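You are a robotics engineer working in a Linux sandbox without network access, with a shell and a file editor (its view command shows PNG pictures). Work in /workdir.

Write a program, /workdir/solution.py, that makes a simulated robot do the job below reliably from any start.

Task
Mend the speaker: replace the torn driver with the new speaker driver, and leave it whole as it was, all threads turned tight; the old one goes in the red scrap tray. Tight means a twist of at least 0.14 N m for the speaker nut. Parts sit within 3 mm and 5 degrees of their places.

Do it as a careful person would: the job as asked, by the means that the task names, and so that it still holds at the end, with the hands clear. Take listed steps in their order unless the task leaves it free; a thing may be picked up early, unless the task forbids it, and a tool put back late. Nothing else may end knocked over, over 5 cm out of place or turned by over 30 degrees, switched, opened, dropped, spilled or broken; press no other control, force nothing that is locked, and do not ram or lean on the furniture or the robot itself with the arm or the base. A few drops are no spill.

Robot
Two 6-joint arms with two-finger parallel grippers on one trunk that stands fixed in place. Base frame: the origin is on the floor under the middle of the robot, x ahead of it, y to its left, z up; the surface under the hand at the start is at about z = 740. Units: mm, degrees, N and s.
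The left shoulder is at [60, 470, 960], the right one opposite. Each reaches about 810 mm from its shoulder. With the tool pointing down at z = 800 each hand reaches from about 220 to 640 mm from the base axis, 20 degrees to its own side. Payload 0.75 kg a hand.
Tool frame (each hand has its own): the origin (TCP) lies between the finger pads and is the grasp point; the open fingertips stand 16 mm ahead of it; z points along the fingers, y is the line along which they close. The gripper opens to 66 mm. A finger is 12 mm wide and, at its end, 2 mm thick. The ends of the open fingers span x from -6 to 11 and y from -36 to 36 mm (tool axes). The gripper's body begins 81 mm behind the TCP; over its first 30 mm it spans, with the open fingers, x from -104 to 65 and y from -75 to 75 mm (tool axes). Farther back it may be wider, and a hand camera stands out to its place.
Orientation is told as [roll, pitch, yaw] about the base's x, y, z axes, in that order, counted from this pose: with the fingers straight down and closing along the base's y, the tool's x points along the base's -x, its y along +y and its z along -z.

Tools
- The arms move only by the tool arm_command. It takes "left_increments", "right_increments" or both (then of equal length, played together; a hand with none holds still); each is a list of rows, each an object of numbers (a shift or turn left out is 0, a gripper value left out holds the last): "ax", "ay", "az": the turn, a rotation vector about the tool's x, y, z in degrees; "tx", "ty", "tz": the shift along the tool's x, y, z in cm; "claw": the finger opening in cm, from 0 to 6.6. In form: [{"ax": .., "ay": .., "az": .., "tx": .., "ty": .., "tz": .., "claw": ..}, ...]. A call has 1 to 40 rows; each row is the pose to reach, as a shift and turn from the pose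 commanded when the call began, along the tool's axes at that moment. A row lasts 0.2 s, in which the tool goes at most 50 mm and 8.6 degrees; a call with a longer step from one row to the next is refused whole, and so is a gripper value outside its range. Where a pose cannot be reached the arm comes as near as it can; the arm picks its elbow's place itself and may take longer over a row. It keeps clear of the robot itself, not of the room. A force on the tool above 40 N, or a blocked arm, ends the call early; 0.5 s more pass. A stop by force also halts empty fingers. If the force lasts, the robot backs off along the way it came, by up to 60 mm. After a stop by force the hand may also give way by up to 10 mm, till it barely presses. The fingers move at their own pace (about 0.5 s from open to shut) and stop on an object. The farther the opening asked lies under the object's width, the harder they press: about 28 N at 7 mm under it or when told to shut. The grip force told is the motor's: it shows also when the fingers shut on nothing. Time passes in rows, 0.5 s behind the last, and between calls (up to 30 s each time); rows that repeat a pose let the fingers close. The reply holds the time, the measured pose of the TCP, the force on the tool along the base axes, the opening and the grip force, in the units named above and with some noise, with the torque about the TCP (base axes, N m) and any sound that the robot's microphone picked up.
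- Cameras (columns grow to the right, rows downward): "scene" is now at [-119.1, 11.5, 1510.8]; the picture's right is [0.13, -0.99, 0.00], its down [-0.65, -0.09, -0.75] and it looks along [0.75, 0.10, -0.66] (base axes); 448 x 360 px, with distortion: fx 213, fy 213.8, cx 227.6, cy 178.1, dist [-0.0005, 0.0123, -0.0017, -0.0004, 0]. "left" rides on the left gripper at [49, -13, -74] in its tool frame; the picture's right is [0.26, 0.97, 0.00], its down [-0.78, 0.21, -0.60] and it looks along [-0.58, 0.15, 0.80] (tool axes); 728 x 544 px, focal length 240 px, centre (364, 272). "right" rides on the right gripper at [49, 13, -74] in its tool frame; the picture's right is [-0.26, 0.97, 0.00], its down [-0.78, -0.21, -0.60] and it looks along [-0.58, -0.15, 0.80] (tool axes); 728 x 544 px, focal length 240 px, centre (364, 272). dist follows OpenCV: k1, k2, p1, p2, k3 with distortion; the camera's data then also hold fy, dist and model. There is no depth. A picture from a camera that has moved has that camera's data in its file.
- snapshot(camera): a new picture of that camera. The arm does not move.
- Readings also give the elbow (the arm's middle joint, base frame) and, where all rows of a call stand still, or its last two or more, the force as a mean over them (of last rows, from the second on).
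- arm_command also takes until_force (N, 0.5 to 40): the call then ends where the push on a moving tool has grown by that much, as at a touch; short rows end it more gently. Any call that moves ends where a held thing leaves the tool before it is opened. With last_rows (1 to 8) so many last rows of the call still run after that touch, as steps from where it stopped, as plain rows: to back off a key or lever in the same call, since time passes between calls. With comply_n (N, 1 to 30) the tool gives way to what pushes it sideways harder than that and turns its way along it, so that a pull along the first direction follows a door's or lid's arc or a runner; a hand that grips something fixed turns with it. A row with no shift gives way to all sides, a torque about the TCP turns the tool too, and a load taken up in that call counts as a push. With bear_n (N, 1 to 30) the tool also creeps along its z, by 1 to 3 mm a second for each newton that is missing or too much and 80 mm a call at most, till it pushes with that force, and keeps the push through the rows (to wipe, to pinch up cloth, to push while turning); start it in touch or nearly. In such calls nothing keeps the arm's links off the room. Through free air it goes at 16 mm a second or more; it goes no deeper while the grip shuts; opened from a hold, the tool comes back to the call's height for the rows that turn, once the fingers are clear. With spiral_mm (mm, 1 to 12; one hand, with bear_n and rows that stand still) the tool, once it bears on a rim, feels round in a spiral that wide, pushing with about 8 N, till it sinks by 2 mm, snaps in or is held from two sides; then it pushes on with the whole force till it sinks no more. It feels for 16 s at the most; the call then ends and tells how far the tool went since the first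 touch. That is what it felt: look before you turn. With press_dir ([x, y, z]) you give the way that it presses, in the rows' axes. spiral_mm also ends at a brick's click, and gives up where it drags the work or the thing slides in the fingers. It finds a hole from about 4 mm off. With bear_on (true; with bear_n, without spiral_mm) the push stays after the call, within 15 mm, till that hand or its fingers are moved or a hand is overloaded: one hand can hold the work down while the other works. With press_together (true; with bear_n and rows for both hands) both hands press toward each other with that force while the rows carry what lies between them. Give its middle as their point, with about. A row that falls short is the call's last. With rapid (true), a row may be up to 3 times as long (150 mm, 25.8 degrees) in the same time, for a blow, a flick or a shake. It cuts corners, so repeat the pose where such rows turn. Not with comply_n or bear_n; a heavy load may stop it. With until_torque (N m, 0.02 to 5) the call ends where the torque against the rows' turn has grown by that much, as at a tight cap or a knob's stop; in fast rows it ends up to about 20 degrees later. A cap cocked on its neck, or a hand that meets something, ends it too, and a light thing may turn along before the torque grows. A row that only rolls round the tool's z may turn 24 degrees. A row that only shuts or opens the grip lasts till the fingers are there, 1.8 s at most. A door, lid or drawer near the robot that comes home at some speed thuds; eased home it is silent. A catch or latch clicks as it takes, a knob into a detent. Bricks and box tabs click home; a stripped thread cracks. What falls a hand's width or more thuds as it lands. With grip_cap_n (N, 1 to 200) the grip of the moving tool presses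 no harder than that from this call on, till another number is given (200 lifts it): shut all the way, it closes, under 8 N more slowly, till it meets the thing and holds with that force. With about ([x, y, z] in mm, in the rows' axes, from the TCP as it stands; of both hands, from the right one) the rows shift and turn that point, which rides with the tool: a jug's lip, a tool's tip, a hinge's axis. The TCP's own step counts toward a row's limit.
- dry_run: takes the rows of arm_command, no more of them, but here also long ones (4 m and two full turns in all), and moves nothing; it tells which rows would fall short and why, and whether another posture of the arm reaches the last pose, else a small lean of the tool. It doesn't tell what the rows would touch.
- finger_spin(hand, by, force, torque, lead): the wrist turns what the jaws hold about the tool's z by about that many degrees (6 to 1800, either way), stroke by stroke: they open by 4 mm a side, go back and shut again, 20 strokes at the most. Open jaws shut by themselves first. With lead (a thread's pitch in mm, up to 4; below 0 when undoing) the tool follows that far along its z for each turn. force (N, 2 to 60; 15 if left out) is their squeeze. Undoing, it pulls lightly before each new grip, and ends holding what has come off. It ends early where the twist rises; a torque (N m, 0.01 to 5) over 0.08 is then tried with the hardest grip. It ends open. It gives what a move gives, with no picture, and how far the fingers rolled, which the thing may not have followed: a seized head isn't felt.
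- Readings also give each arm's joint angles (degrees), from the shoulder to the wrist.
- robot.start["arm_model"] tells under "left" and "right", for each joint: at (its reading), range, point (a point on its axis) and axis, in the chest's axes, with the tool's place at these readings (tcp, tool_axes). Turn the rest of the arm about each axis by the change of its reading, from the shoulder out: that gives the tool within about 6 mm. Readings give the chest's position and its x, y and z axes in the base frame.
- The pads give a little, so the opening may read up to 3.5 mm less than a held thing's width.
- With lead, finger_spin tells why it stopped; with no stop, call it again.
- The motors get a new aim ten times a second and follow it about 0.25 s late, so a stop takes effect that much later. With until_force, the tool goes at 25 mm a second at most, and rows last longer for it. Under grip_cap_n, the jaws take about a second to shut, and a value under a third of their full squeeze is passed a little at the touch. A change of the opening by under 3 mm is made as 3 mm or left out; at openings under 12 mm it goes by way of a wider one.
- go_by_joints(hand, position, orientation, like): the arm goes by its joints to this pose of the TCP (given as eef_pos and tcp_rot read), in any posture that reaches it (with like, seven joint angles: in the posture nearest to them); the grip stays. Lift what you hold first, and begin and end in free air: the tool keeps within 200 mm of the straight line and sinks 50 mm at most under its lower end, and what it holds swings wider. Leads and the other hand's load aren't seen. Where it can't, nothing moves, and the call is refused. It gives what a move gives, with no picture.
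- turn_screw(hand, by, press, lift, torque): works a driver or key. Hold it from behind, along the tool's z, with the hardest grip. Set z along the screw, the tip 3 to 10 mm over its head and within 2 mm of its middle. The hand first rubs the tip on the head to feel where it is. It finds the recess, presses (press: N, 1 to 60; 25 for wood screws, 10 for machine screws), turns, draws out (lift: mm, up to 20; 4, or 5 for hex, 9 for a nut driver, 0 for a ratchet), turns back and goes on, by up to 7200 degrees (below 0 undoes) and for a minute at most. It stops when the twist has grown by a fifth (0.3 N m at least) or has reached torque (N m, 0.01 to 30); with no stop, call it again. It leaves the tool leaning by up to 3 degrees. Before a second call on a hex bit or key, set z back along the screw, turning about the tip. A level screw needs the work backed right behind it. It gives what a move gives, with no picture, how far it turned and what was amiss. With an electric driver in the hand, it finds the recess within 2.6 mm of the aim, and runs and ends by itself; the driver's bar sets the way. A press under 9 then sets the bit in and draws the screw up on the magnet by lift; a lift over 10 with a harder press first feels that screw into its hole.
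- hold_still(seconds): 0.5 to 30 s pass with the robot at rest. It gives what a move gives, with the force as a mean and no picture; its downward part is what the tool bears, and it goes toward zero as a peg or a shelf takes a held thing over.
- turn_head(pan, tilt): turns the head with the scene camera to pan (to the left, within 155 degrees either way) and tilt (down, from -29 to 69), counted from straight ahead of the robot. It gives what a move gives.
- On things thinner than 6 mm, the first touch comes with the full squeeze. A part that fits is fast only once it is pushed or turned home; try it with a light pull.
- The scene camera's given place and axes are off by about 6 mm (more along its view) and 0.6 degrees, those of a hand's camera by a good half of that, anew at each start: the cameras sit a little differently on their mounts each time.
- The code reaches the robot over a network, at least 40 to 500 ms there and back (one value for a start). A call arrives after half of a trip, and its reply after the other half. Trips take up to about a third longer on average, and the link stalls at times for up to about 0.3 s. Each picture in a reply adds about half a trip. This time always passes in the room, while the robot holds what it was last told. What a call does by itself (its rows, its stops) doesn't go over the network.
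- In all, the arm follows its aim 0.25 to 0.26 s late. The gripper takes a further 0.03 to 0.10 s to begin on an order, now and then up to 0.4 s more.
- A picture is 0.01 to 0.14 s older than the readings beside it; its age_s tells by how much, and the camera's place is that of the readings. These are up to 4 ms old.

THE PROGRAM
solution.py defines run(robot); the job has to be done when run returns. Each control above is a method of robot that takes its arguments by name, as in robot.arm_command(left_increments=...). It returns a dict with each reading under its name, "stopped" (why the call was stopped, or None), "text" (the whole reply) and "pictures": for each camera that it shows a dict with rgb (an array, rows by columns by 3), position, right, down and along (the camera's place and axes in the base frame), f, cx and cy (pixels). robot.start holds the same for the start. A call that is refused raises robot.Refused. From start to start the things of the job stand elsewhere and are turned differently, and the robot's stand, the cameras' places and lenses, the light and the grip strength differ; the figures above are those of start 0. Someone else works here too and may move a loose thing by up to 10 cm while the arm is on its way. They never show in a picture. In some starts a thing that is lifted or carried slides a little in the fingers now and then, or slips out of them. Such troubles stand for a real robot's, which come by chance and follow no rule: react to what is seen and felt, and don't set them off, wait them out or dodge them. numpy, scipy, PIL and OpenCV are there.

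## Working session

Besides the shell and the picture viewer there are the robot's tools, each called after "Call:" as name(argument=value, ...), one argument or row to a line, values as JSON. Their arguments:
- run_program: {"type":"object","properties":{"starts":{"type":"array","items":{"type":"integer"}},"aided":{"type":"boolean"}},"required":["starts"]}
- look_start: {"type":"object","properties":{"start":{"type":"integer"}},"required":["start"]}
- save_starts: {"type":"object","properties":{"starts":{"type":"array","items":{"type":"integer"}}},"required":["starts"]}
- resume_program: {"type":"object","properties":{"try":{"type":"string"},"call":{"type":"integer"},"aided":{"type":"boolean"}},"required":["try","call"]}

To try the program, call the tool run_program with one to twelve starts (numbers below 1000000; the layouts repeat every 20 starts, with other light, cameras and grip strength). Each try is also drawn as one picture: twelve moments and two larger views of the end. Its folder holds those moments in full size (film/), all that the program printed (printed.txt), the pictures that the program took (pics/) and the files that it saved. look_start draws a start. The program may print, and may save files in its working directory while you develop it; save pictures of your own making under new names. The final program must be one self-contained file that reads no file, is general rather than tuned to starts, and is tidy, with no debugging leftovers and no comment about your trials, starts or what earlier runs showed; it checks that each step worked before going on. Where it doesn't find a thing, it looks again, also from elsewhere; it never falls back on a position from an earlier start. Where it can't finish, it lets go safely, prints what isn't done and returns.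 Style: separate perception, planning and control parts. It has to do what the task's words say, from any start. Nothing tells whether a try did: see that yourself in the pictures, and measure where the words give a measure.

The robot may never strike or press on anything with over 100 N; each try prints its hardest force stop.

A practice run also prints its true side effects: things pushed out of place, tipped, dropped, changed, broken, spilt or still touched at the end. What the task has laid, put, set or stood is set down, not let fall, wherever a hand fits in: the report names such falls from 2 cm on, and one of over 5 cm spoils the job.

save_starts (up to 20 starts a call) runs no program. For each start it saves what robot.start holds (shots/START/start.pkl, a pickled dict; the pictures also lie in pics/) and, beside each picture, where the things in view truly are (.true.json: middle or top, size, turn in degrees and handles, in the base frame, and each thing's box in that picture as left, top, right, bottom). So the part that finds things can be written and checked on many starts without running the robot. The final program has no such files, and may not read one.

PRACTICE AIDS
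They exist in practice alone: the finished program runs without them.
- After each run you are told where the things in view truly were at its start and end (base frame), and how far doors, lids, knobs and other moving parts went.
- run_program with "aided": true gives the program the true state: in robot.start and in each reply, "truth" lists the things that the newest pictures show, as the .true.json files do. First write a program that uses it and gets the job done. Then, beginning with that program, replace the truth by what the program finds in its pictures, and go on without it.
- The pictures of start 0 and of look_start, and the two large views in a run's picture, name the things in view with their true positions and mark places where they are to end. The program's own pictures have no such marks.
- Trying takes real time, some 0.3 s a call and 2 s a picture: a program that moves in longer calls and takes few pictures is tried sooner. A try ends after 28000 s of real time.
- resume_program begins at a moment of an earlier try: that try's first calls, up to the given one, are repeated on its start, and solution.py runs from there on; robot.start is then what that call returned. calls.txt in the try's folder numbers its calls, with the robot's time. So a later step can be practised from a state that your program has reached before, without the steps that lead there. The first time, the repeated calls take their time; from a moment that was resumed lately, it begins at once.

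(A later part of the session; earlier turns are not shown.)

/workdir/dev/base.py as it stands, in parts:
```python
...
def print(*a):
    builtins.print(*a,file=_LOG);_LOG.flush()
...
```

View /workdir/start0/pics/000_scene.png

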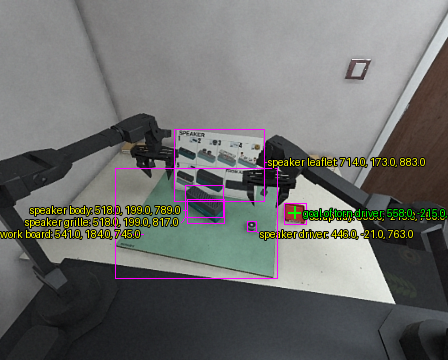

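```bash
cd /workdir; ls runs/016_start12 | head -20; ls runs/; head -c 9000 runs/016_start12/log.txt; ls runs/*.png runs/016_start12/*.png
```

```text
calls.txt
data.pkl
film
film.png
log.txt
pics
printed.txt
solution.py
002_start1
003_start0
004_start0
005_start0
005_start1
005_start2
006_start1
006_start3
006_start4
006_start6
006_start9
007_start4
008_start13
008_start19
008_start4
009_start4
010_start12
011_start12
012_start12
013_start12
014_start12
015_start12
016_start12
017_start12
018_start12
019_start12
019_start4
  l t=207.7 n=2 p=[331.2  31.5 853.4] lag=[-0.   0.  -0.1  0.   0.1 -0. ] F=[-0.1 -1.9 -1.4] T=[-0.03  0.06  0.09] w=32.5 g=0.0 {} 
  l t=208.6 n=2 p=[331.1  32.3 892.7] lag=[ 0.  -0.6 -0.4 -0.   0.2  0.4] F=[-0.6  0.7 -3.2] T=[ 0.01 -0.06  0.02] w=32.5 g=0.1 {} 
  l t=212.1 n=14 p=[331.7  31.5 898.1] lag=[ 0.  -0.2  0.2  0.  -0.2  1.2] F=[ 0.8 -1.3 -1.5] T=[-0.04 -0.04 -0.05] w=32.5 g=0.1 {} 
  l t=214.1 n=6 p=[332.5  29.4 865.9] lag=[ 0.3  0.7  0.9  0.1 -0.2  0.6] F=[ 0.4 -0.6  1.7] T=[ 0.04  0.02 -0.05] w=35.5 g=0.0 {} 
  l t=215.0 n=1 p=[330.   32.3 859.7] lag=[ 0.3  0.7 -0.4  0.   0.6  0.3] F=[ 1.1 -1.8 -0.2] T=[ 0.   -0.04 -0.08] w=35.5 g=0.0 {} 
  l t=215.8 n=1 p=[328.8  35.4 860. ] lag=[ 0.3  0.6 -0.7 -0.1 -0.3  0.3] F=[-3.9  6.   0.4] T=[-0.05  0.02 -0.04] w=35.5 g=0.0 {} 
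  l t=216.8 n=1 p=[330.3  31.7 863. ] lag=[ 0.3  0.6 -0.  -0.  -0.4  0.3] F=[-1.9  3.6  0.9] T=[ 0.02  0.02 -0.08] w=35.5 g=0.0 {} 
SNAP 0 nuthover left [('body', [305.0, 97.0, 789.0], -69.0, 0), ('driver', [296.0, 122.0, 798.0], -69.0, 0), ('driver', [393.0, 342.0, 763.0], -19.0, 0), ('driver clamp', [306.0, 97.0, 816.0], -69.0, 0), ('nut', [280.0, 162.0, 826.0], -69.0, 0), ('nut', [331.0, 31.0, 831.0], -10.0, 0), ('grille', [437.0, 109.0, 771.0], -87.0, 0), ('torn driver', [315.0, 72.0, 798.0], -69.0, 0)]
  l t=218.0 n=3 p=[330.6  27.8 843.3] lag=[ 0.1  0.6  0.8 -0.2 -0.1  0.2] F=[ 0.8 -0.5  2.2] T=[ 0.    0.04 -0.06] w=35.5 g=0.0 {} 
  l t=219.2 n=2 p=[331.4  28.1 842.5] lag=[0.1 0.6 0.2 0.1 0.1 0.1] F=[ 1.9 -1.8  2.5] T=[ 0.05  0.03 -0.08] w=19.0 g=32.7 {} 
SNAP 1 nutheld left [('body', [305.0, 97.0, 789.0], -69.0, 0), ('driver', [296.0, 122.0, 798.0], -69.0, 0), ('driver', [393.0, 342.0, 763.0], -19.0, 0), ('driver clamp', [305.0, 97.0, 816.0], -69.0, 0), ('nut', [280.0, 162.0, 826.0], -69.0, 0), ('nut', [330.0, 31.0, 831.0], -11.0, 0), ('grille', [437.0, 109.0, 771.0], -87.0, 0), ('torn driver', [315.0, 72.0, 798.0], -69.0, 0)]
  l t=220.8 n=4 p=[327.   33.  861.6] lag=[-0.5 -0.5 -1.1  0.3  0.6 -0.4] F=[-0.9  0.8 -2.1] T=[-0.02 -0.02  0.  ] w=18.8 g=33.4 {} 
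SNAP 2 nutup left [('body', [304.0, 97.0, 789.0], -70.0, 0), ('driver', [295.0, 122.0, 798.0], -70.0, 0), ('driver', [393.0, 343.0, 763.0], -19.0, 0), ('driver clamp', [304.0, 97.0, 816.0], -69.0, 0), ('nut', [280.0, 163.0, 826.0], -70.0, 0), ('nut', [325.0, 37.0, 851.0], -11.0, 1), ('grille', [437.0, 109.0, 771.0], -87.0, 0), ('torn driver', [313.0, 72.0, 798.0], -69.0, 0)]
  l t=223.3 n=9 p=[390.5 228.5 859.8] lag=[ 0.1 -0.4  0.4 -1.  -0.3  0.2] F=[ 5.4 -3.8 -1.6] T=[0.03 0.04 0.04] w=18.8 g=33.0 {} 
SNAP 3 nutcarry left [('body', [304.0, 97.0, 789.0], -70.0, 0), ('driver', [295.0, 122.0, 798.0], -70.0, 0), ('driver', [393.0, 343.0, 763.0], -19.0, 0), ('driver clamp', [304.0, 97.0, 816.0], -69.0, 0), ('nut', [280.0, 163.0, 826.0], -70.0, 0), ('nut', [390.0, 233.0, 847.0], -32.0, 0), ('grille', [437.0, 109.0, 771.0], -87.0, 0), ('torn driver', [313.0, 72.0, 798.0], -69.0, 0)]
  l t=224.8 n=4 p=[392.5 229.9 780.4] lag=[ 0.6  0.8  0.7 -0.7 -0.7  1. ] F=[-0.7  0.1  1.1] T=[0.01 0.04 0.1 ] w=18.8 g=32.9 {} 
  l t=226.8 n=7 p=[389.2 231.5 768.1] lag=[ 0.3  1.7 -0.2  0.1 -0.8  0.4] F=[-0.3  0.6 -1. ] T=[-0.02 -0.02 -0.02] w=18.8 g=32.9 {'until_force': 4} stopped in row 7 (left hand): the force on the tool changed by as much as was asked; the commanded pose now lies on the row's line, as far along as the tool got
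  l t=227.9 n=2 p=[389.1 231.9 768.1] lag=[ 0.2  0.6 -0.2  0.2 -0.1  0.2] F=[ 1.1 -0.2 -1.6] T=[-0.08  0.   -0.04] w=35.7 g=0.1 {} 
SNAP 4 nutput left [('body', [304.0, 97.0, 789.0], -70.0, 0), ('driver', [295.0, 122.0, 798.0], -70.0, 0), ('driver', [393.0, 343.0, 763.0], -19.0, 0), ('driver clamp', [304.0, 97.0, 816.0], -69.0, 0), ('nut', [280.0, 163.0, 826.0], -70.0, 0), ('nut', [388.0, 236.0, 756.0], -32.0, 0), ('grille', [437.0, 109.0, 771.0], -87.0, 0), ('torn driver', [313.0, 72.0, 798.0], -69.0, 0)]
  l t=229.0 n=2 p=[388.6 232.4 805.2] lag=[ 0.2 -0.2 -0.3  0.7 -0.8 -0.1] F=[ 0.2 -0.4 -1.9] T=[-0.07 -0.03  0.  ] w=35.7 g=0.0 {} 
SNAP 5 nutleft left [('body', [304.0, 97.0, 789.0], -70.0, 0), ('driver', [295.0, 122.0, 798.0], -70.0, 0), ('driver', [393.0, 343.0, 763.0], -19.0, 0), ('driver clamp', [304.0, 97.0, 816.0], -69.0, 0), ('nut', [280.0, 163.0, 826.0], -70.0, 0), ('nut', [388.0, 236.0, 756.0], -32.0, 0), ('grille', [437.0, 109.0, 771.0], -87.0, 0), ('torn driver', [313.0, 72.0, 798.0], -69.0, 0)]
  l t=230.5 n=4 p=[389.  230.3 880.6] lag=[-0.3 -0.1 -0.3  0.1 -0.2 -0.4] F=[-0.2  0.  -2.5] T=[-0.04 -0.02  0.01] w=35.7 g=0.1 {} 
SNAP 6 nuthigh left [('body', [304.0, 97.0, 789.0], -70.0, 0), ('driver', [295.0, 122.0, 798.0], -70.0, 0), ('driver', [393.0, 343.0, 763.0], -19.0, 0), ('driver clamp', [304.0, 97.0, 816.0], -69.0, 0), ('nut', [280.0, 163.0, 826.0], -70.0, 0), ('nut', [388.0, 236.0, 756.0], -32.0, 0), ('grille', [437.0, 109.0, 771.0], -87.0, 0), ('torn driver', [313.0, 72.0, 798.0], -69.0, 0)]
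  l t=232.7 n=6 p=[282.3 161.  903.2] lag=[ 0.1 -0.1  0.4  0.5  0.5  0. ] F=[ 2.4 -2.4 -0.9] T=[-0.02 -0.05 -0.07] w=35.7 g=0.1 {} 
  l t=233.7 n=2 p=[281.  160.3 862.8] lag=[-0.4  0.7  0.6  0.2 -0.1 -0.9] F=[ 0.5 -0.7  1.2] T=[ 0.08 -0.02  0.05] w=35.7 g=0.0 {} 
  l t=234.4 n=1 p=[279.4 162.4 860.5] lag=[-0.4  0.6  0.2  0.2  0.2 -0.4] F=[ 0.6 -1.5  1.8] T=[-0.03 -0.01  0.06] w=35.7 g=0.1 {} 
  l t=235.2 n=1 p=[278.9 163.2 861.2] lag=[-0.4 -0.6 -0.2  0.2 -0.3 -0.2] F=[ 1.2 -3.  -2.8] T=[ 0.01 -0.06  0.04] w=35.7 g=0.0 {} 
  l t=236.1 n=1 p=[280.5 164.3 862.8] lag=[-0.  -0.3  0.1  0.1 -0.4  0.3] F=[ 2.4 -4.1 -0.5] T=[0.05 0.03 0.02] w=35.7 g=0.0 {} 
  l t=236.9 n=1 p=[280.2 164.7 861.7] lag=[ 0.5  1.  -0.6 -0.2 -0.   0.3] F=[-1.6  3.   1.4] T=[-0.05 -0.02 -0.03] w=35.7 g=0.1 {} 
  l t=237.7 n=1 p=[279.9 164.5 859.7] lag=[ 0.3  0.5 -0.4  0.   0.1  0.1] F=[-1.9  3.8 -0.1] T=[-0.09 -0.02 -0.03] w=35.7 g=0.0 {} 
SNAP 7 nut2hover left [('body', [304.0, 97.0, 789.0], -70.0, 0), ('driver', [295.0, 122.0, 798.0], -70.0, 0), ('driver', [393.0, 343.0, 763.0], -19.0, 0), ('driver clamp', [304.0, 97.0, 816.0], -69.0, 0), ('nut', [280.0, 163.0, 826.0], -70.0, 0), ('nut', [388.0, 236.0, 756.0], -32.0, 0), ('grille', [437.0, 109.0, 771.0], -87.0, 0), ('torn driver', [313.0, 72.0, 798.0], -69.0, 0)]
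  l t=239.0 n=3 p=[281.9 159.1 840.4] lag=[ 0.1  0.4  0.9  0.3 -0.2 -0.5] F=[ 0.3 -1.3  1.9] T=[0.06 0.02 0.01] w=35.7 g=0.0 {} 
  l t=240.2 n=2 p=[281.8 158.7 839.5] lag=[ 0.   0.2  0.2  0.1  0.  -0.2] F=[ 0.3 -0.4  7.3] T=[0.09 0.1  0.11] w=19.8 g=33.2 {} 
  l t=241.4 n=2 p=[281.1 159.8 838.4] lag=[ 0.   0.3 -0.1  0.1  0.3 -0.1] F=[ 0.9 -0.9  0.4] T=[0.03 0.06 0.07] w=31.7 g=0.1 {} 
  l t=244.8 n=14 p=[280.3 161.  837.7] lag=[ 0.1  0.2 -0.2  0.1  0.1 -0.7] F=[0.4 0.1 0.9] T=[0.02 0.08 0.07] w=31.7 g=0.1 {} 
  l t=246.0 n=2 p=[280.5 161.6 837.5] lag=[ 0.1  0.3 -0.3  0.3  0.1 -0.2] F=[0.1 1.1 3.5] T=[ 0.28 -0.05  0.11] w=20.7 g=32.5 {} 
  l t=249.2 n=13 p=[279.5 161.2 838.1] lag=[-0.1  0.3 -0.2  0.2 -0.   0.9] F=[1.3 1.2 4.3] T=[ 0.2   0.1  -0.05] w=20.7 g=33.1 {} 
STROKE 0 [279.54 161.19 838.13] 20.7 [('body', [304.0, 96.0, 789.0], -69.0, 0), ('nut', [280.0, 161.0, 827.0], -162.0, 0), ('nut', [388.0, 236.0, 756.0], -32.0, 0)]
  l t=251.4 n=2 p=[279.8 160.3 838.2] lag=[-0.   0.4 -0.3 -0.   0.3  0.6] F=[0.  0.  0.3] T=[ 0.02 -0.03 -0.13] w=31.7 g=0.1 {} 
  l t=254.8 n=13 p=[279.  160.1 837.7] lag=[-0.1  0.3 -0.3 -0.1  0.2 -0.4] F=[-0.5  1.1  1.1] T=[-0.04  0.04  0.09] w=31.7 g=0.0 {} 
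  l t=256.0 n=2 p=[278.8 161.2 837.7] lag=[-0.   0.3 -0.3 -0.   0.  -0.3] F=[-2.4  3.1  0.1] T=[-0.13 -0.02  0.11] w=20.5 g=33.8 {} 
  l t=259.1 n=13 p=[279.7 161.4 838.2] lag=[-0.   0.3 -0.2  0.2 -0.2  1. ] F=[0.8 0.9 5.9] T=[ 0.2  -0.04 -0.12] w=20.5 g=32.9 {} 
STROKE 1 [279.66 161.4  838.25] 20.5 [('body', [304.0, 95.0, 789.0], -69.0, 0), ('nut', [279.0, 161.0, 827.0], 103.0, 0), ('nut', [388.0, 236.0, 756.0], -32.0, 0)]
  l t=261.4 n=2 p=[279.4 160.9 838.3] lag=[-0.   0.4 -0.3  0.   0.2  0.5] F=[ 0.6 -0.3  0.4] T=[ 0.05  0.03 -0.15] w=31.5 g=0.1 {} 
  l t=264.6 n=13 p=[279.  160.6 837.8] lag=[-0.   0.4 -0.4 -0.1  0.2 -0.1] F=[-0.4  0.2  1.3] T=[-0.03 -0.03  0.06] w=31.5 g=0.0 {} 
  l t=265.8 n=2 p=[279.  161.  837.8] lag=[ 0.   0.3 -0.3 -0.2  0.   0.2] F=[-0.3  1.8  0.5] T=[-0.12  0.04  0.05] w=20.5 g=33.2 {} 
  l t=268.9 n=13 p=[279.1 161.  838.1] lag=[-0.1  0.4 -0.3  0.1  0.1  1.1] F=[-0.9 -0.6  1.7] T=[-0.04 -0.15 -0.11] w=20.3 g=32.7 {} 
STROKE 2 [279.12 160.98 838.12] 20.3 [('body', [304.0, 95.0, 789.0], -69.0, 0), ('nut', [279.0, 160.0, 828.0], 8.0, 0), ('nut', [388.0, 236.0, 756.0], -32.0, 0)]
  l t=271.0 n=2 p=[279.4 159.8 837.8] lag=[-0.1  0.3 -0.2 -0.1  0.3  0.6] F=[ 2.  -1.9  0.2] T=[ 0.08  0.02 -0.02] w=32.3 g=0.0 {} 
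  l t=274.3 n=13 p=[279.4 159.8 837.6] lag=[-0.1  0.2 -0.2 -0.   0.3 -0.6] F=[ 2.1 -0.9  0.1] T=[-0.03  0.03  0.07] w=32.3 g=0.1 {} 
  l t=275.5 n=2 p=[278.7 160.7 837.7] lag=[-0.1  0.3 -0.3 -0.1 -0.  -0.2] F=[0.4 0.3 1.3] T=[-0.09  0.05  0.06] w=20.3 g=32.9 {} 
  l t=278.6 n=13 p=[279.5 161.2runs/016_start12/film.pngls: cannot access 'runs/*.png': No such file or directory
```

```bash
cd /workdir; python3 - <<'E'
import pickle
for r in ('012','016','017','018'):
    D=pickle.load(open(f'runs/{r}_start12/data.pkl','rb'))
    print(r,[(i,d['tag']) for i,d in enumerate(D)])
E
cat runs/018_start12/solution.py | sed -n '/^def job/,$p'; cat runs/016_start12/solution.py | sed -n '/^def job/,$p'
```

```text
012 [(0, ''), (1, ''), (2, ''), (3, ''), (4, ''), (5, ''), (6, ''), (7, 'hold'), (8, 'held'), (9, 'pull'), (10, 'gap'), (11, 'side'), (12, 'carry'), (13, 'grille'), (14, 'open'), (15, 'open'), (16, 'open'), (17, 'open'), (18, 'open'), (19, 'open'), (20, 'hover'), (21, 'atnut'), (22, 'spun'), (23, 'spun'), (24, 'spun'), (25, 'spun'), (26, 'spun')]
016 [(0, 'nuthover'), (1, 'nutheld'), (2, 'nutup'), (3, 'nutcarry'), (4, 'nutput'), (5, 'nutleft'), (6, 'nuthigh'), (7, 'nut2hover'), (8, 'nutup'), (9, 'nutcarry'), (10, 'nutput'), (11, 'nutleft'), (12, 'nuthigh'), (13, 'nonuts'), (14, 'nonuts'), (15, 'nonuts'), (16, 'platehover'), (17, 'plateheld'), (18, 'plateup'), (19, 'platecarry'), (20, 'plateput'), (21, 'plateleft'), (22, 'platehigh'), (23, 'noplate'), (24, 'noplate'), (25, 'noplate'), (26, 'noplate'), (27, 'noplate'), (28, 'tornhover'), (29, 'tornheld'), (30, 'tornup'), (31, 'torncarry'), (32, 'tornput'), (33, 'tornleft'), (34, 'tornhigh'), (35, 'empty'), (36, 'empty'), (37, 'empty'), (38, 'empty')]
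017 [(0, 'newhigh'), (1, 'newhover'), (2, 'newheld'), (3, 'newup'), (4, 'newcarry'), (5, 'try'), (6, 'try'), (7, 'try'), (8, 'try'), (9, 'try'), (10, 'try'), (11, 'try'), (12, 'try'), (13, 'try'), (14, 'newin'), (15, 'platehover'), (16, 'plateheld'), (17, 'plateup'), (18, 'platecarry'), (19, 'try'), (20, 'try'), (21, 'try'), (22, 'try'), (23, 'try'), (24, 'try'), (25, 'try'), (26, 'try'), (27, 'try'), (28, 'platein')]
018 [(0, 'side'), (1, 'side'), (2, 'side'), (3, 'side'), (4, 'stud'), (5, 'stud'), (6, 'stud'), (7, 'stud')]
def job(robot):
    L,R,sp,rep=restore(robot,'/workdir/dev/state12.pkl')
    L.move(L.pose.raised(60))
    # left camera looks towards -y at the new driver, low
    for p,yaw,lean in (([393,365,800],-90,55),([393,360,785],-90,60),([393,342,800],-90,20),([392,290,780],-90,45)):
        L.swing(tool_pose(np.add(p,[0,0,130]),yaw,lean));L.move(tool_pose(p,yaw,lean));snap(L,'side');L.move(L.pose.raised(130))
    L.swing(tool_pose([330,420,1000]))
    sp=spk(L)
    for x,z,lean in ((-60,850,55),(-50,835,60),(-27,850,40),(-60,850,25),(-10,850,0)):
        g=tool_pose(sp.apply([x,0,z]),sp.yaw,lean)
        R.swing(g.raised(70));R.move(g);snap(R,'stud');R.move(g.raised(70))
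def job(robot):
    L,R,sp,rep=restore(robot,'/workdir/dev/state12.pkl')
    L.grip(34);L.move(L.pose.raised(40));roll(L,140-L.q[5])
    sp=spk(L);c=sp.apply([-70,0,831]);g=tool_pose(c+UP*9,sp.yaw)
    over(L,g,opening=36,tag='nut');L.grip(0);snap(L,'nutheld');L.move(g.raised(25),8);snap(L,'nutup')
    put(L,tool_pose([390,230,767.5],90),36,'nut')
    sp=spk(L);g=tool_pose(sp.apply([70,0,839]),sp.yaw)
    L.move(g.raised(60));over(L,g,opening=34,tag='nut2');L.grip(0);L.grip(32)
    for k in range(10):
        roll(L,-135-L.q[5]);L.grip(0);roll(L,270);note('STROKE',k,L.pose.p,L.opening,brief(robot,'body','nut'));L.grip(32)
    L.grip(0);L.move(L.pose.raised(25),8);snap(L,'nutup');note('UP',brief(robot,'body','nut'))
    put(L,tool_pose([390,280,767.5],90),36,'nut')
    sp=spk(L)
    for x,z in((-70,865),(0,900),(70,865)):
        L.move(tool_pose(sp.apply([x,0,z]),sp.yaw),opening=66);snap(L,'nonuts')
    g=tool_pose(sp.apply([0,0,824]),sp.yaw);L.move(g.raised(40));over(L,g,tag='plate');L.grip(0);snap(L,'plateheld');L.move(g.raised(30),8);snap(L,'plateup');L.move(g.raised(60))
    put(L,tool_pose([330,330,767.5],90),66,'plate')
    sp=spk(L)
    for x,z in((-70,865),(-27,850),(0,900),(27,850),(70,865)):
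        L.move(tool_pose(sp.apply([x,0,z]),sp.yaw),opening=66);snap(L,'noplate')
    g=tool_pose(sp.apply([-27,0,818.5]),sp.yaw);L.move(g.raised(40));over(L,g,opening=56,tag='torn');L.grip(0);snap(L,'tornheld');L.move(g.raised(30),8);snap(L,'tornup');L.move(g.raised(60))
    put(L,tool_pose([300,-20,783],90),66,'torn')
    sp=spk(L)
    for x,z in((-70,865),(-27,850),(0,900),(27,850)):
        L.move(tool_pose(sp.apply([x,0,z]),sp.yaw),opening=66);snap(L,'empty')
    robot.snapshot(camera='scene')
```

View /workdir/runs/016_start12/film.png

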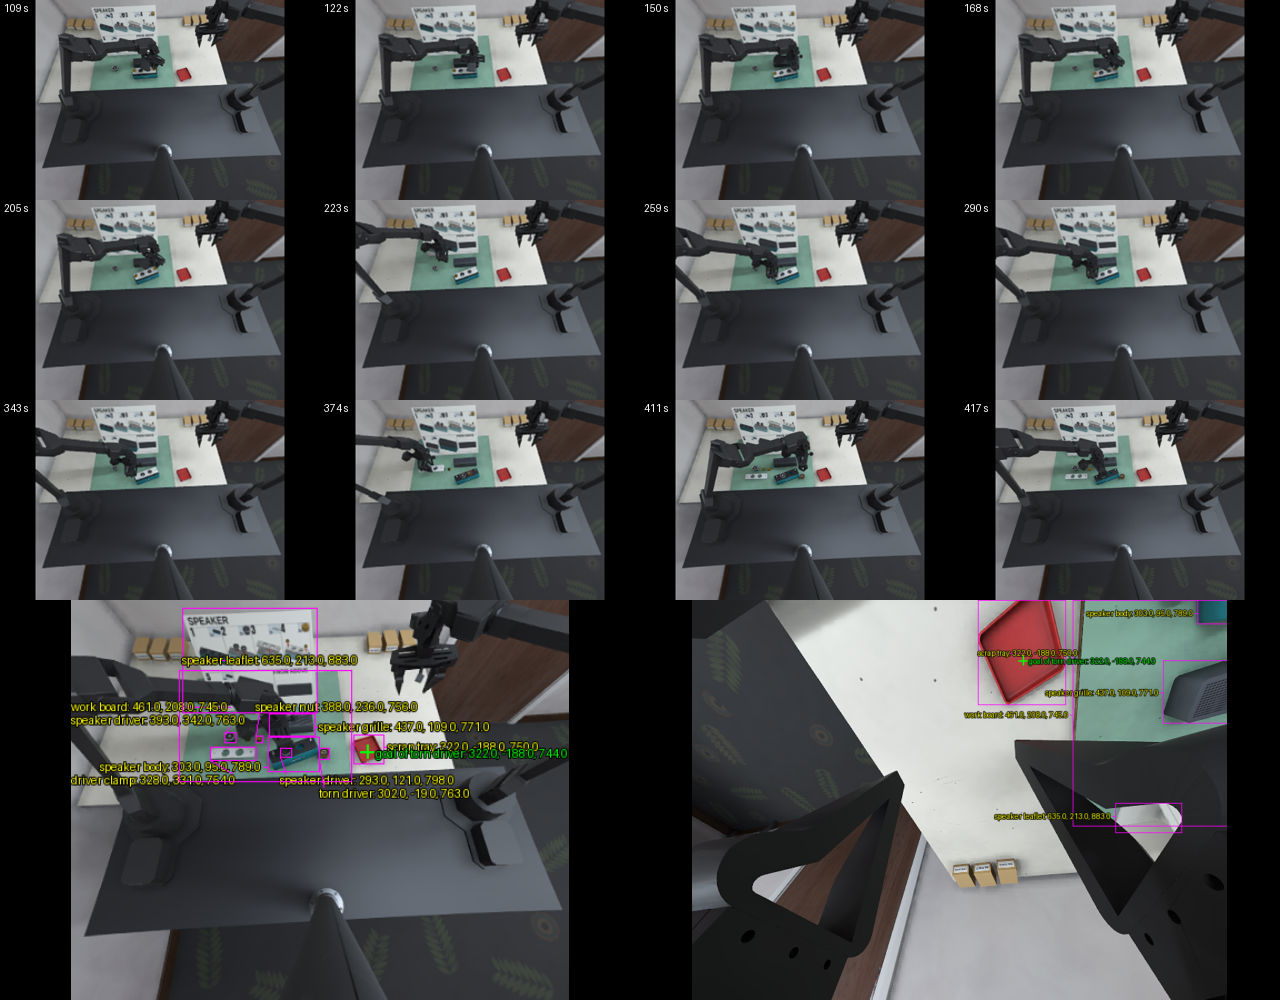

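```bash
cd /workdir; grep -n -B12 -A8 'pop' runs/012_start12/log.txt | cut -c1-260; head -20 runs/012_start12/calls.txt; cat runs/*/log.txt | grep -o 'stopped.*' | sed 's/[0-9.]\+/N/g' | sort | uniq -c | sort -rn | cut -c1-400 | head -20; cat runs/*/log.txt | grep -o 'heard.*' | sed 's/[0-9.]\+/N/g' | sort | uniq -c | sort -rn | cut -c1-200 | head
```

```text
33-  l t=26.6 n=1 p=[325.1 107.1 865.8] lag=[-0.2  0.5 -0.2  0.2 -0.5 -0.5] F=[-3.8  2.1  0.6] T=[ 0.01 -0.03  0.08] w=65.9 g=0.0 {} 
34-  r t=28.8 n=8 p=[328.   50.4 779.2] lag=[ 0.4  0.6 -0.2  0.5 -0.5 -0.1] F=[-2.6 -4.3  3. ] T=[ 0.08 -0.02  0.05] w=65.9 g=0.2 {} 
35-SNAP 7 hold right [('body', [326.0, 106.0, 789.0], -88.0, 0), ('driver', [393.0, 342.0, 763.0], -19.0, 0), ('grille', [326.0, 106.0, 817.0], -88.0, 0)]
36-  r t=30.3 n=2 p=[327.2  51.4 779.2] lag=[ 0.1  0.6  0.2  1.1  0.  -1.3] F=[-4.6 -8.2  5.4] T=[ 0.17 -0.18 -0.31] w=56.0 g=33.1 {} 
37-SNAP 8 held right [('body', [328.0, 107.0, 789.0], -87.0, 0), ('driver', [393.0, 342.0, 763.0], -19.0, 0), ('grille', [328.0, 107.0, 817.0], -87.0, 0)]
38-  l t=32.2 n=6 p=[328.4 104.6 825.9] lag=[-0.1  1.   0.3  0.   0.2 -0.1] F=[-0.1 -0.8  2.5] T=[0.04 0.06 0.04] w=65.9 g=0.1 {} 
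39-SNAP 9 pull left [('body', [328.0, 107.0, 789.0], -87.0, 0), ('driver', [393.0, 342.0, 763.0], -19.0, 0), ('grille', [328.0, 107.0, 817.0], -87.0, 0)]
40-  l t=33.5 n=2 p=[328.6 104.7 825.4] lag=[-0.1  0.6  0.2 -0.   0.2 -0. ] F=[ 0.4 -1.4  4.1] T=[0.1  0.07 0.  ] w=55.3 g=32.7 {} 
41-  r t=35.3 n=6 p=[327.4  51.5 778.7] lag=[-0.1  3.6  2.3 -1.  -1.9 -0.5] F=[-1.7 -5.3 30.6] T=[0.28 0.17 0.44] w=55.9 g=32.5 {} 
42-  l t=36.2 n=2 p=[328.6 104.7 825.3] lag=[-0.  -1.  -0.8  0.3 -0.2  0. ] F=[-3.5  4.3 -9.5] T=[-0.17 -0.46  0.21] w=55.3 g=33.2 {} 
43-  l t=37.2 n=2 p=[328.6 104.7 825.4] lag=[-0.  -1.4 -1.   0.3 -0.4  0. ] F=[ -3.2   4.  -13.7] T=[-0.18 -0.27  0.09] w=55.3 g=33.9 {} 
44-  l t=38.2 n=2 p=[328.7 104.8 825.5] lag=[-0.  -1.8 -1.2  0.5 -0.6 -0. ] F=[ -3.9   3.6 -20.8] T=[-0.13 -0.17  0.1 ] w=55.3 g=32.5 {} 
45:  l t=39.2 n=2 p=[329.6 104.2 828.7] lag=[ 0.1 -2.  -1.1  0.3 -1.4  0.3] F=[-5.   7.2 -8.3] T=[-0.04 -0.02  0.  ] w=55.3 g=33.0 {} heard: pop
46-  l t=40.2 n=2 p=[327.7 104.  834.3] lag=[ 0.1 -1.3  0.3  0.3  0.1 -0.3] F=[ 1.5 -0.3 -3.2] T=[-0.07 -0.01 -0.02] w=55.3 g=33.0 {} 
47-SNAP 10 gap right [('body', [328.0, 107.0, 789.0], -87.0, 0), ('driver', [393.0, 342.0, 763.0], -19.0, 0), ('driver clamp', [328.0, 107.0, 815.0], -87.0, 0), ('grille', [327.0, 107.0, 826.0], -87.0, 1)]
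48-  l t=42.5 n=8 p=[324.3 107.5 891. ] lag=[-0.3 -0.4 -1.  -0.3  0.5  0.4] F=[-0.2  0.1 -3.5] T=[-0.02 -0.05  0.03] w=55.3 g=32.6 {} 
49-  r t=43.9 n=4 p=[327.8  52.  778.6] lag=[-0.1 -0.1  0.4  1.   0.5 -1.3] F=[-1.7 -3.4  0.2] T=[ 0.21 -0.13 -0.22] w=55.9 g=32.8 {} 
50-  r t=45.1 n=2 p=[327.8  53.1 780.4] lag=[-0.1 -0.   0.5  1.   0.2 -1. ] F=[-2.7 -2.8  1.7] T=[0.06 0.03 0.07] w=65.9 g=0.1 {} 
51-  r t=46.9 n=6 p=[330.7  -8.4 786.6] lag=[-0.3 -0.7  0.4  0.1  0.2 -0.4] F=[ 3.   4.3 -4.5] T=[-0.09 -0.03 -0.04] w=65.9 g=0.0 {} 
52-  r t=48.2 n=4 p=[330.   -9.1 866.8] lag=[-0.3 -0.6 -0.3 -0.5 -0.   0.7] F=[ 1.8  2.5 -3. ] T=[0.03 0.02 0.02] w=65.9 g=0.1 {} 
53-SNAP 11 side right [('body', [329.0, 107.0, 789.0], -87.0, 0), ('driver', [393.0, 343.0, 763.0], -19.0, 0), ('driver clamp', [329.0, 107.0, 815.0], -87.0, 0), ('nut', [325.0, 177.0, 826.0], -87.0, 0), ('nut', [332.0, 37.0, 826.0], -87.0, 0), ('grille', [325
1 2.7 s arm_command
2 6.9 s arm_command
3 7.0 s snapshot
4 7.2 s snapshot
5 11.6 s arm_command
6 11.7 s snapshot
7 13.0 s arm_command
8 13.1 s snapshot
9 14.3 s arm_command
10 19.7 s arm_command
11 19.8 s snapshot
12 20.0 s snapshot
13 21.8 s arm_command
14 21.8 s snapshot
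15 23.5 s arm_command
16 24.2 s arm_command
17 25.0 s arm_command
18 25.8 s arm_command
19 26.6 s arm_command
20 28.8 s arm_command
     25 stopped in row N (left hand): the force on the tool changed by as much as was asked; the commanded pose now lies on the row's line, as far along as the tool got
      6 stopped in row N (left hand): it sank and bears again, or is held from two sides; the commanded pose is now the measured one
      4 stopped in row N (left hand): the force on the tool passed its limit at N N (the readings are from after the stop); the commanded pose is now the measured one
      2 stopped in row N (left hand): the held thing left the tool; the commanded pose is now the measured one
      1 stopped: the grip shut on nothing
      1 stopped in row N (right hand): the force on the tool passed its limit at N N (the readings are from after the stop); the commanded pose is now the measured one
      1 stopped in row N (right hand): the force on the tool changed by as much as was asked; the commanded pose now lies on the row's line, as far along as the tool got
      2 heard: pop
```

```bash
cd /workdir; for r in 013 014 015; do echo == $r; sed -n '/^def job/,$p' runs/${r}_start12/solution.py; done; grep -n 'until_torque' runs/*/log.txt | cut -c1-330 | head -30
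```

```text
== 013
def job(robot):
    L,R,sp,rep=restore(robot,'/workdir/dev/state12.pkl');yaw=sp.yaw
    g=tool_pose(sp.apply([-70,0,839.5]),yaw)
    L.move(g.raised(22),opening=34);L.settle(g.raised(22));L.move(g,10);snap(L,'atnut')
    note('axis',L.chain.axes[5]@L.chain.tool.R[:,2],L.q)
    L.grip(0);note(brief(robot,'body','nut'));L.grip(32);roll(L,160-90-L.q[5]);L.grip(0);note(brief(robot,'body','nut'));L.grip(32);roll(L,160-L.q[5]);L.grip(0);note(brief(robot,'body','nut'))
    for i in range(12):
        roll(L,-1.5);note('T',L.q[5].round(1),L.lag[5].round(2),L.torque[2],brief(robot,'body','nut'))
    for k in range(11):
        roll(L,-160-L.q[5]);note('STROKE',k,L.pose.p,L.opening,brief(robot,'body','nut'));snap(L,'stroke')
        L.grip(32);roll(L,160-L.q[5]);note(brief(robot,'body','nut'))
        if k%3==2: L.move(L.pose.raised(2.5),10)
        L.grip(0)
        if L.opening<15: break
== 014
def job(robot):
    L,R,sp,rep=restore(robot,'/workdir/dev/state12.pkl');yaw=sp.yaw
    g=tool_pose(sp.apply([-70,0,840.5]),yaw)
    L.move(g.raised(22),opening=34);L.settle(g.raised(22));L.move(g,10);snap(L,'atnut')
    L.grip(0);note(brief(robot,'body','nut'));L.grip(32);roll(L,-70-L.q[5]);L.grip(0);note(brief(robot,'body','nut'));L.grip(32);roll(L,-160-L.q[5]);L.grip(0);note(brief(robot,'body','nut'))
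    for i in range(14):
        roll(L,1.0 if i<8 else 4);note('T',L.q[5].round(1),L.lag[5].round(2),L.torque[2],brief(robot,'body','nut'))
    for k in range(11):
        roll(L,160-L.q[5]);snap(L,'stroke');note('STROKE',k,L.pose.p,L.opening,brief(robot,'body','nut'))
        L.grip(32);roll(L,-160-L.q[5]);note(brief(robot,'body','nut'))
        if k%3==2: L.move(L.pose.raised(2.5),10)
        L.grip(0)
        if L.opening<15: break
== 015
def job(robot):
    L,R,sp,rep=restore(robot,'/workdir/dev/state12.pkl')
    L.grip(34);L.move(L.pose.raised(40));roll(L,140-L.q[5])
    sp=spk(L);c=sp.apply([-70,0,831]);g=tool_pose(c+UP*9,sp.yaw)
    over(L,g,opening=36,tag='nut');L.grip(0);snap(L,'nutheld');L.move(g.raised(25),8);snap(L,'nutup')
    put(L,tool_pose([390,230,767.5],90),36,'nut')
    sp=spk(L);g=tool_pose(sp.apply([70,0,839]),sp.yaw)
    L.move(g.raised(60));over(L,g,opening=34,tag='nut2');L.grip(0);L.grip(32)
    for k in range(8):
        roll(L,-135-L.q[5]);L.grip(0);roll(L,270);note('STROKE',k,L.pose.p,L.opening,brief(robot,'body','nut'));L.grip(32)
    L.grip(0);L.move(L.pose.raised(25),8);snap(L,'nutup');note('UP',brief(robot,'body','nut'))
    put(L,tool_pose([390,280,767.5],90),36,'nut')
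    sp=spk(L)
    for x,z in((-70,865),(0,900),(70,865)):
        L.move(tool_pose(sp.apply([x,0,z]),sp.yaw),opening=66);snap(L,'nonuts')
    g=tool_pose(sp.apply([0,0,824]),sp.yaw);L.move(g.raised(40));over(L,g,tag='plate');L.grip(0);snap(L,'plateheld');L.move(g.raised(30),8);snap(L,'plateup');L.move(g.raised(60))
    put(L,tool_pose([330,330,767.5],90),66,'plate')
    sp=spk(L)
    for x,z in((-70,865),(-27,850),(0,900),(27,850),(70,865)):
        L.move(tool_pose(sp.apply([x,0,z]),sp.yaw),opening=66);snap(L,'noplate')
    g=tool_pose(sp.apply([-27,0,818.5]),sp.yaw);L.move(g.raised(40));over(L,g,opening=56,tag='torn');L.grip(0);snap(L,'tornheld');L.move(g.raised(30),8);snap(L,'tornup');L.move(g.raised(60))
    put(L,tool_pose([300,-20,783],90),66,'torn')
    sp=spk(L)
    for x,z in((-70,865),(-27,850),(0,900),(27,850)):
        L.move(tool_pose(sp.apply([x,0,z]),sp.yaw),opening=66);snap(L,'empty')
    robot.snapshot(camera='scene')
```

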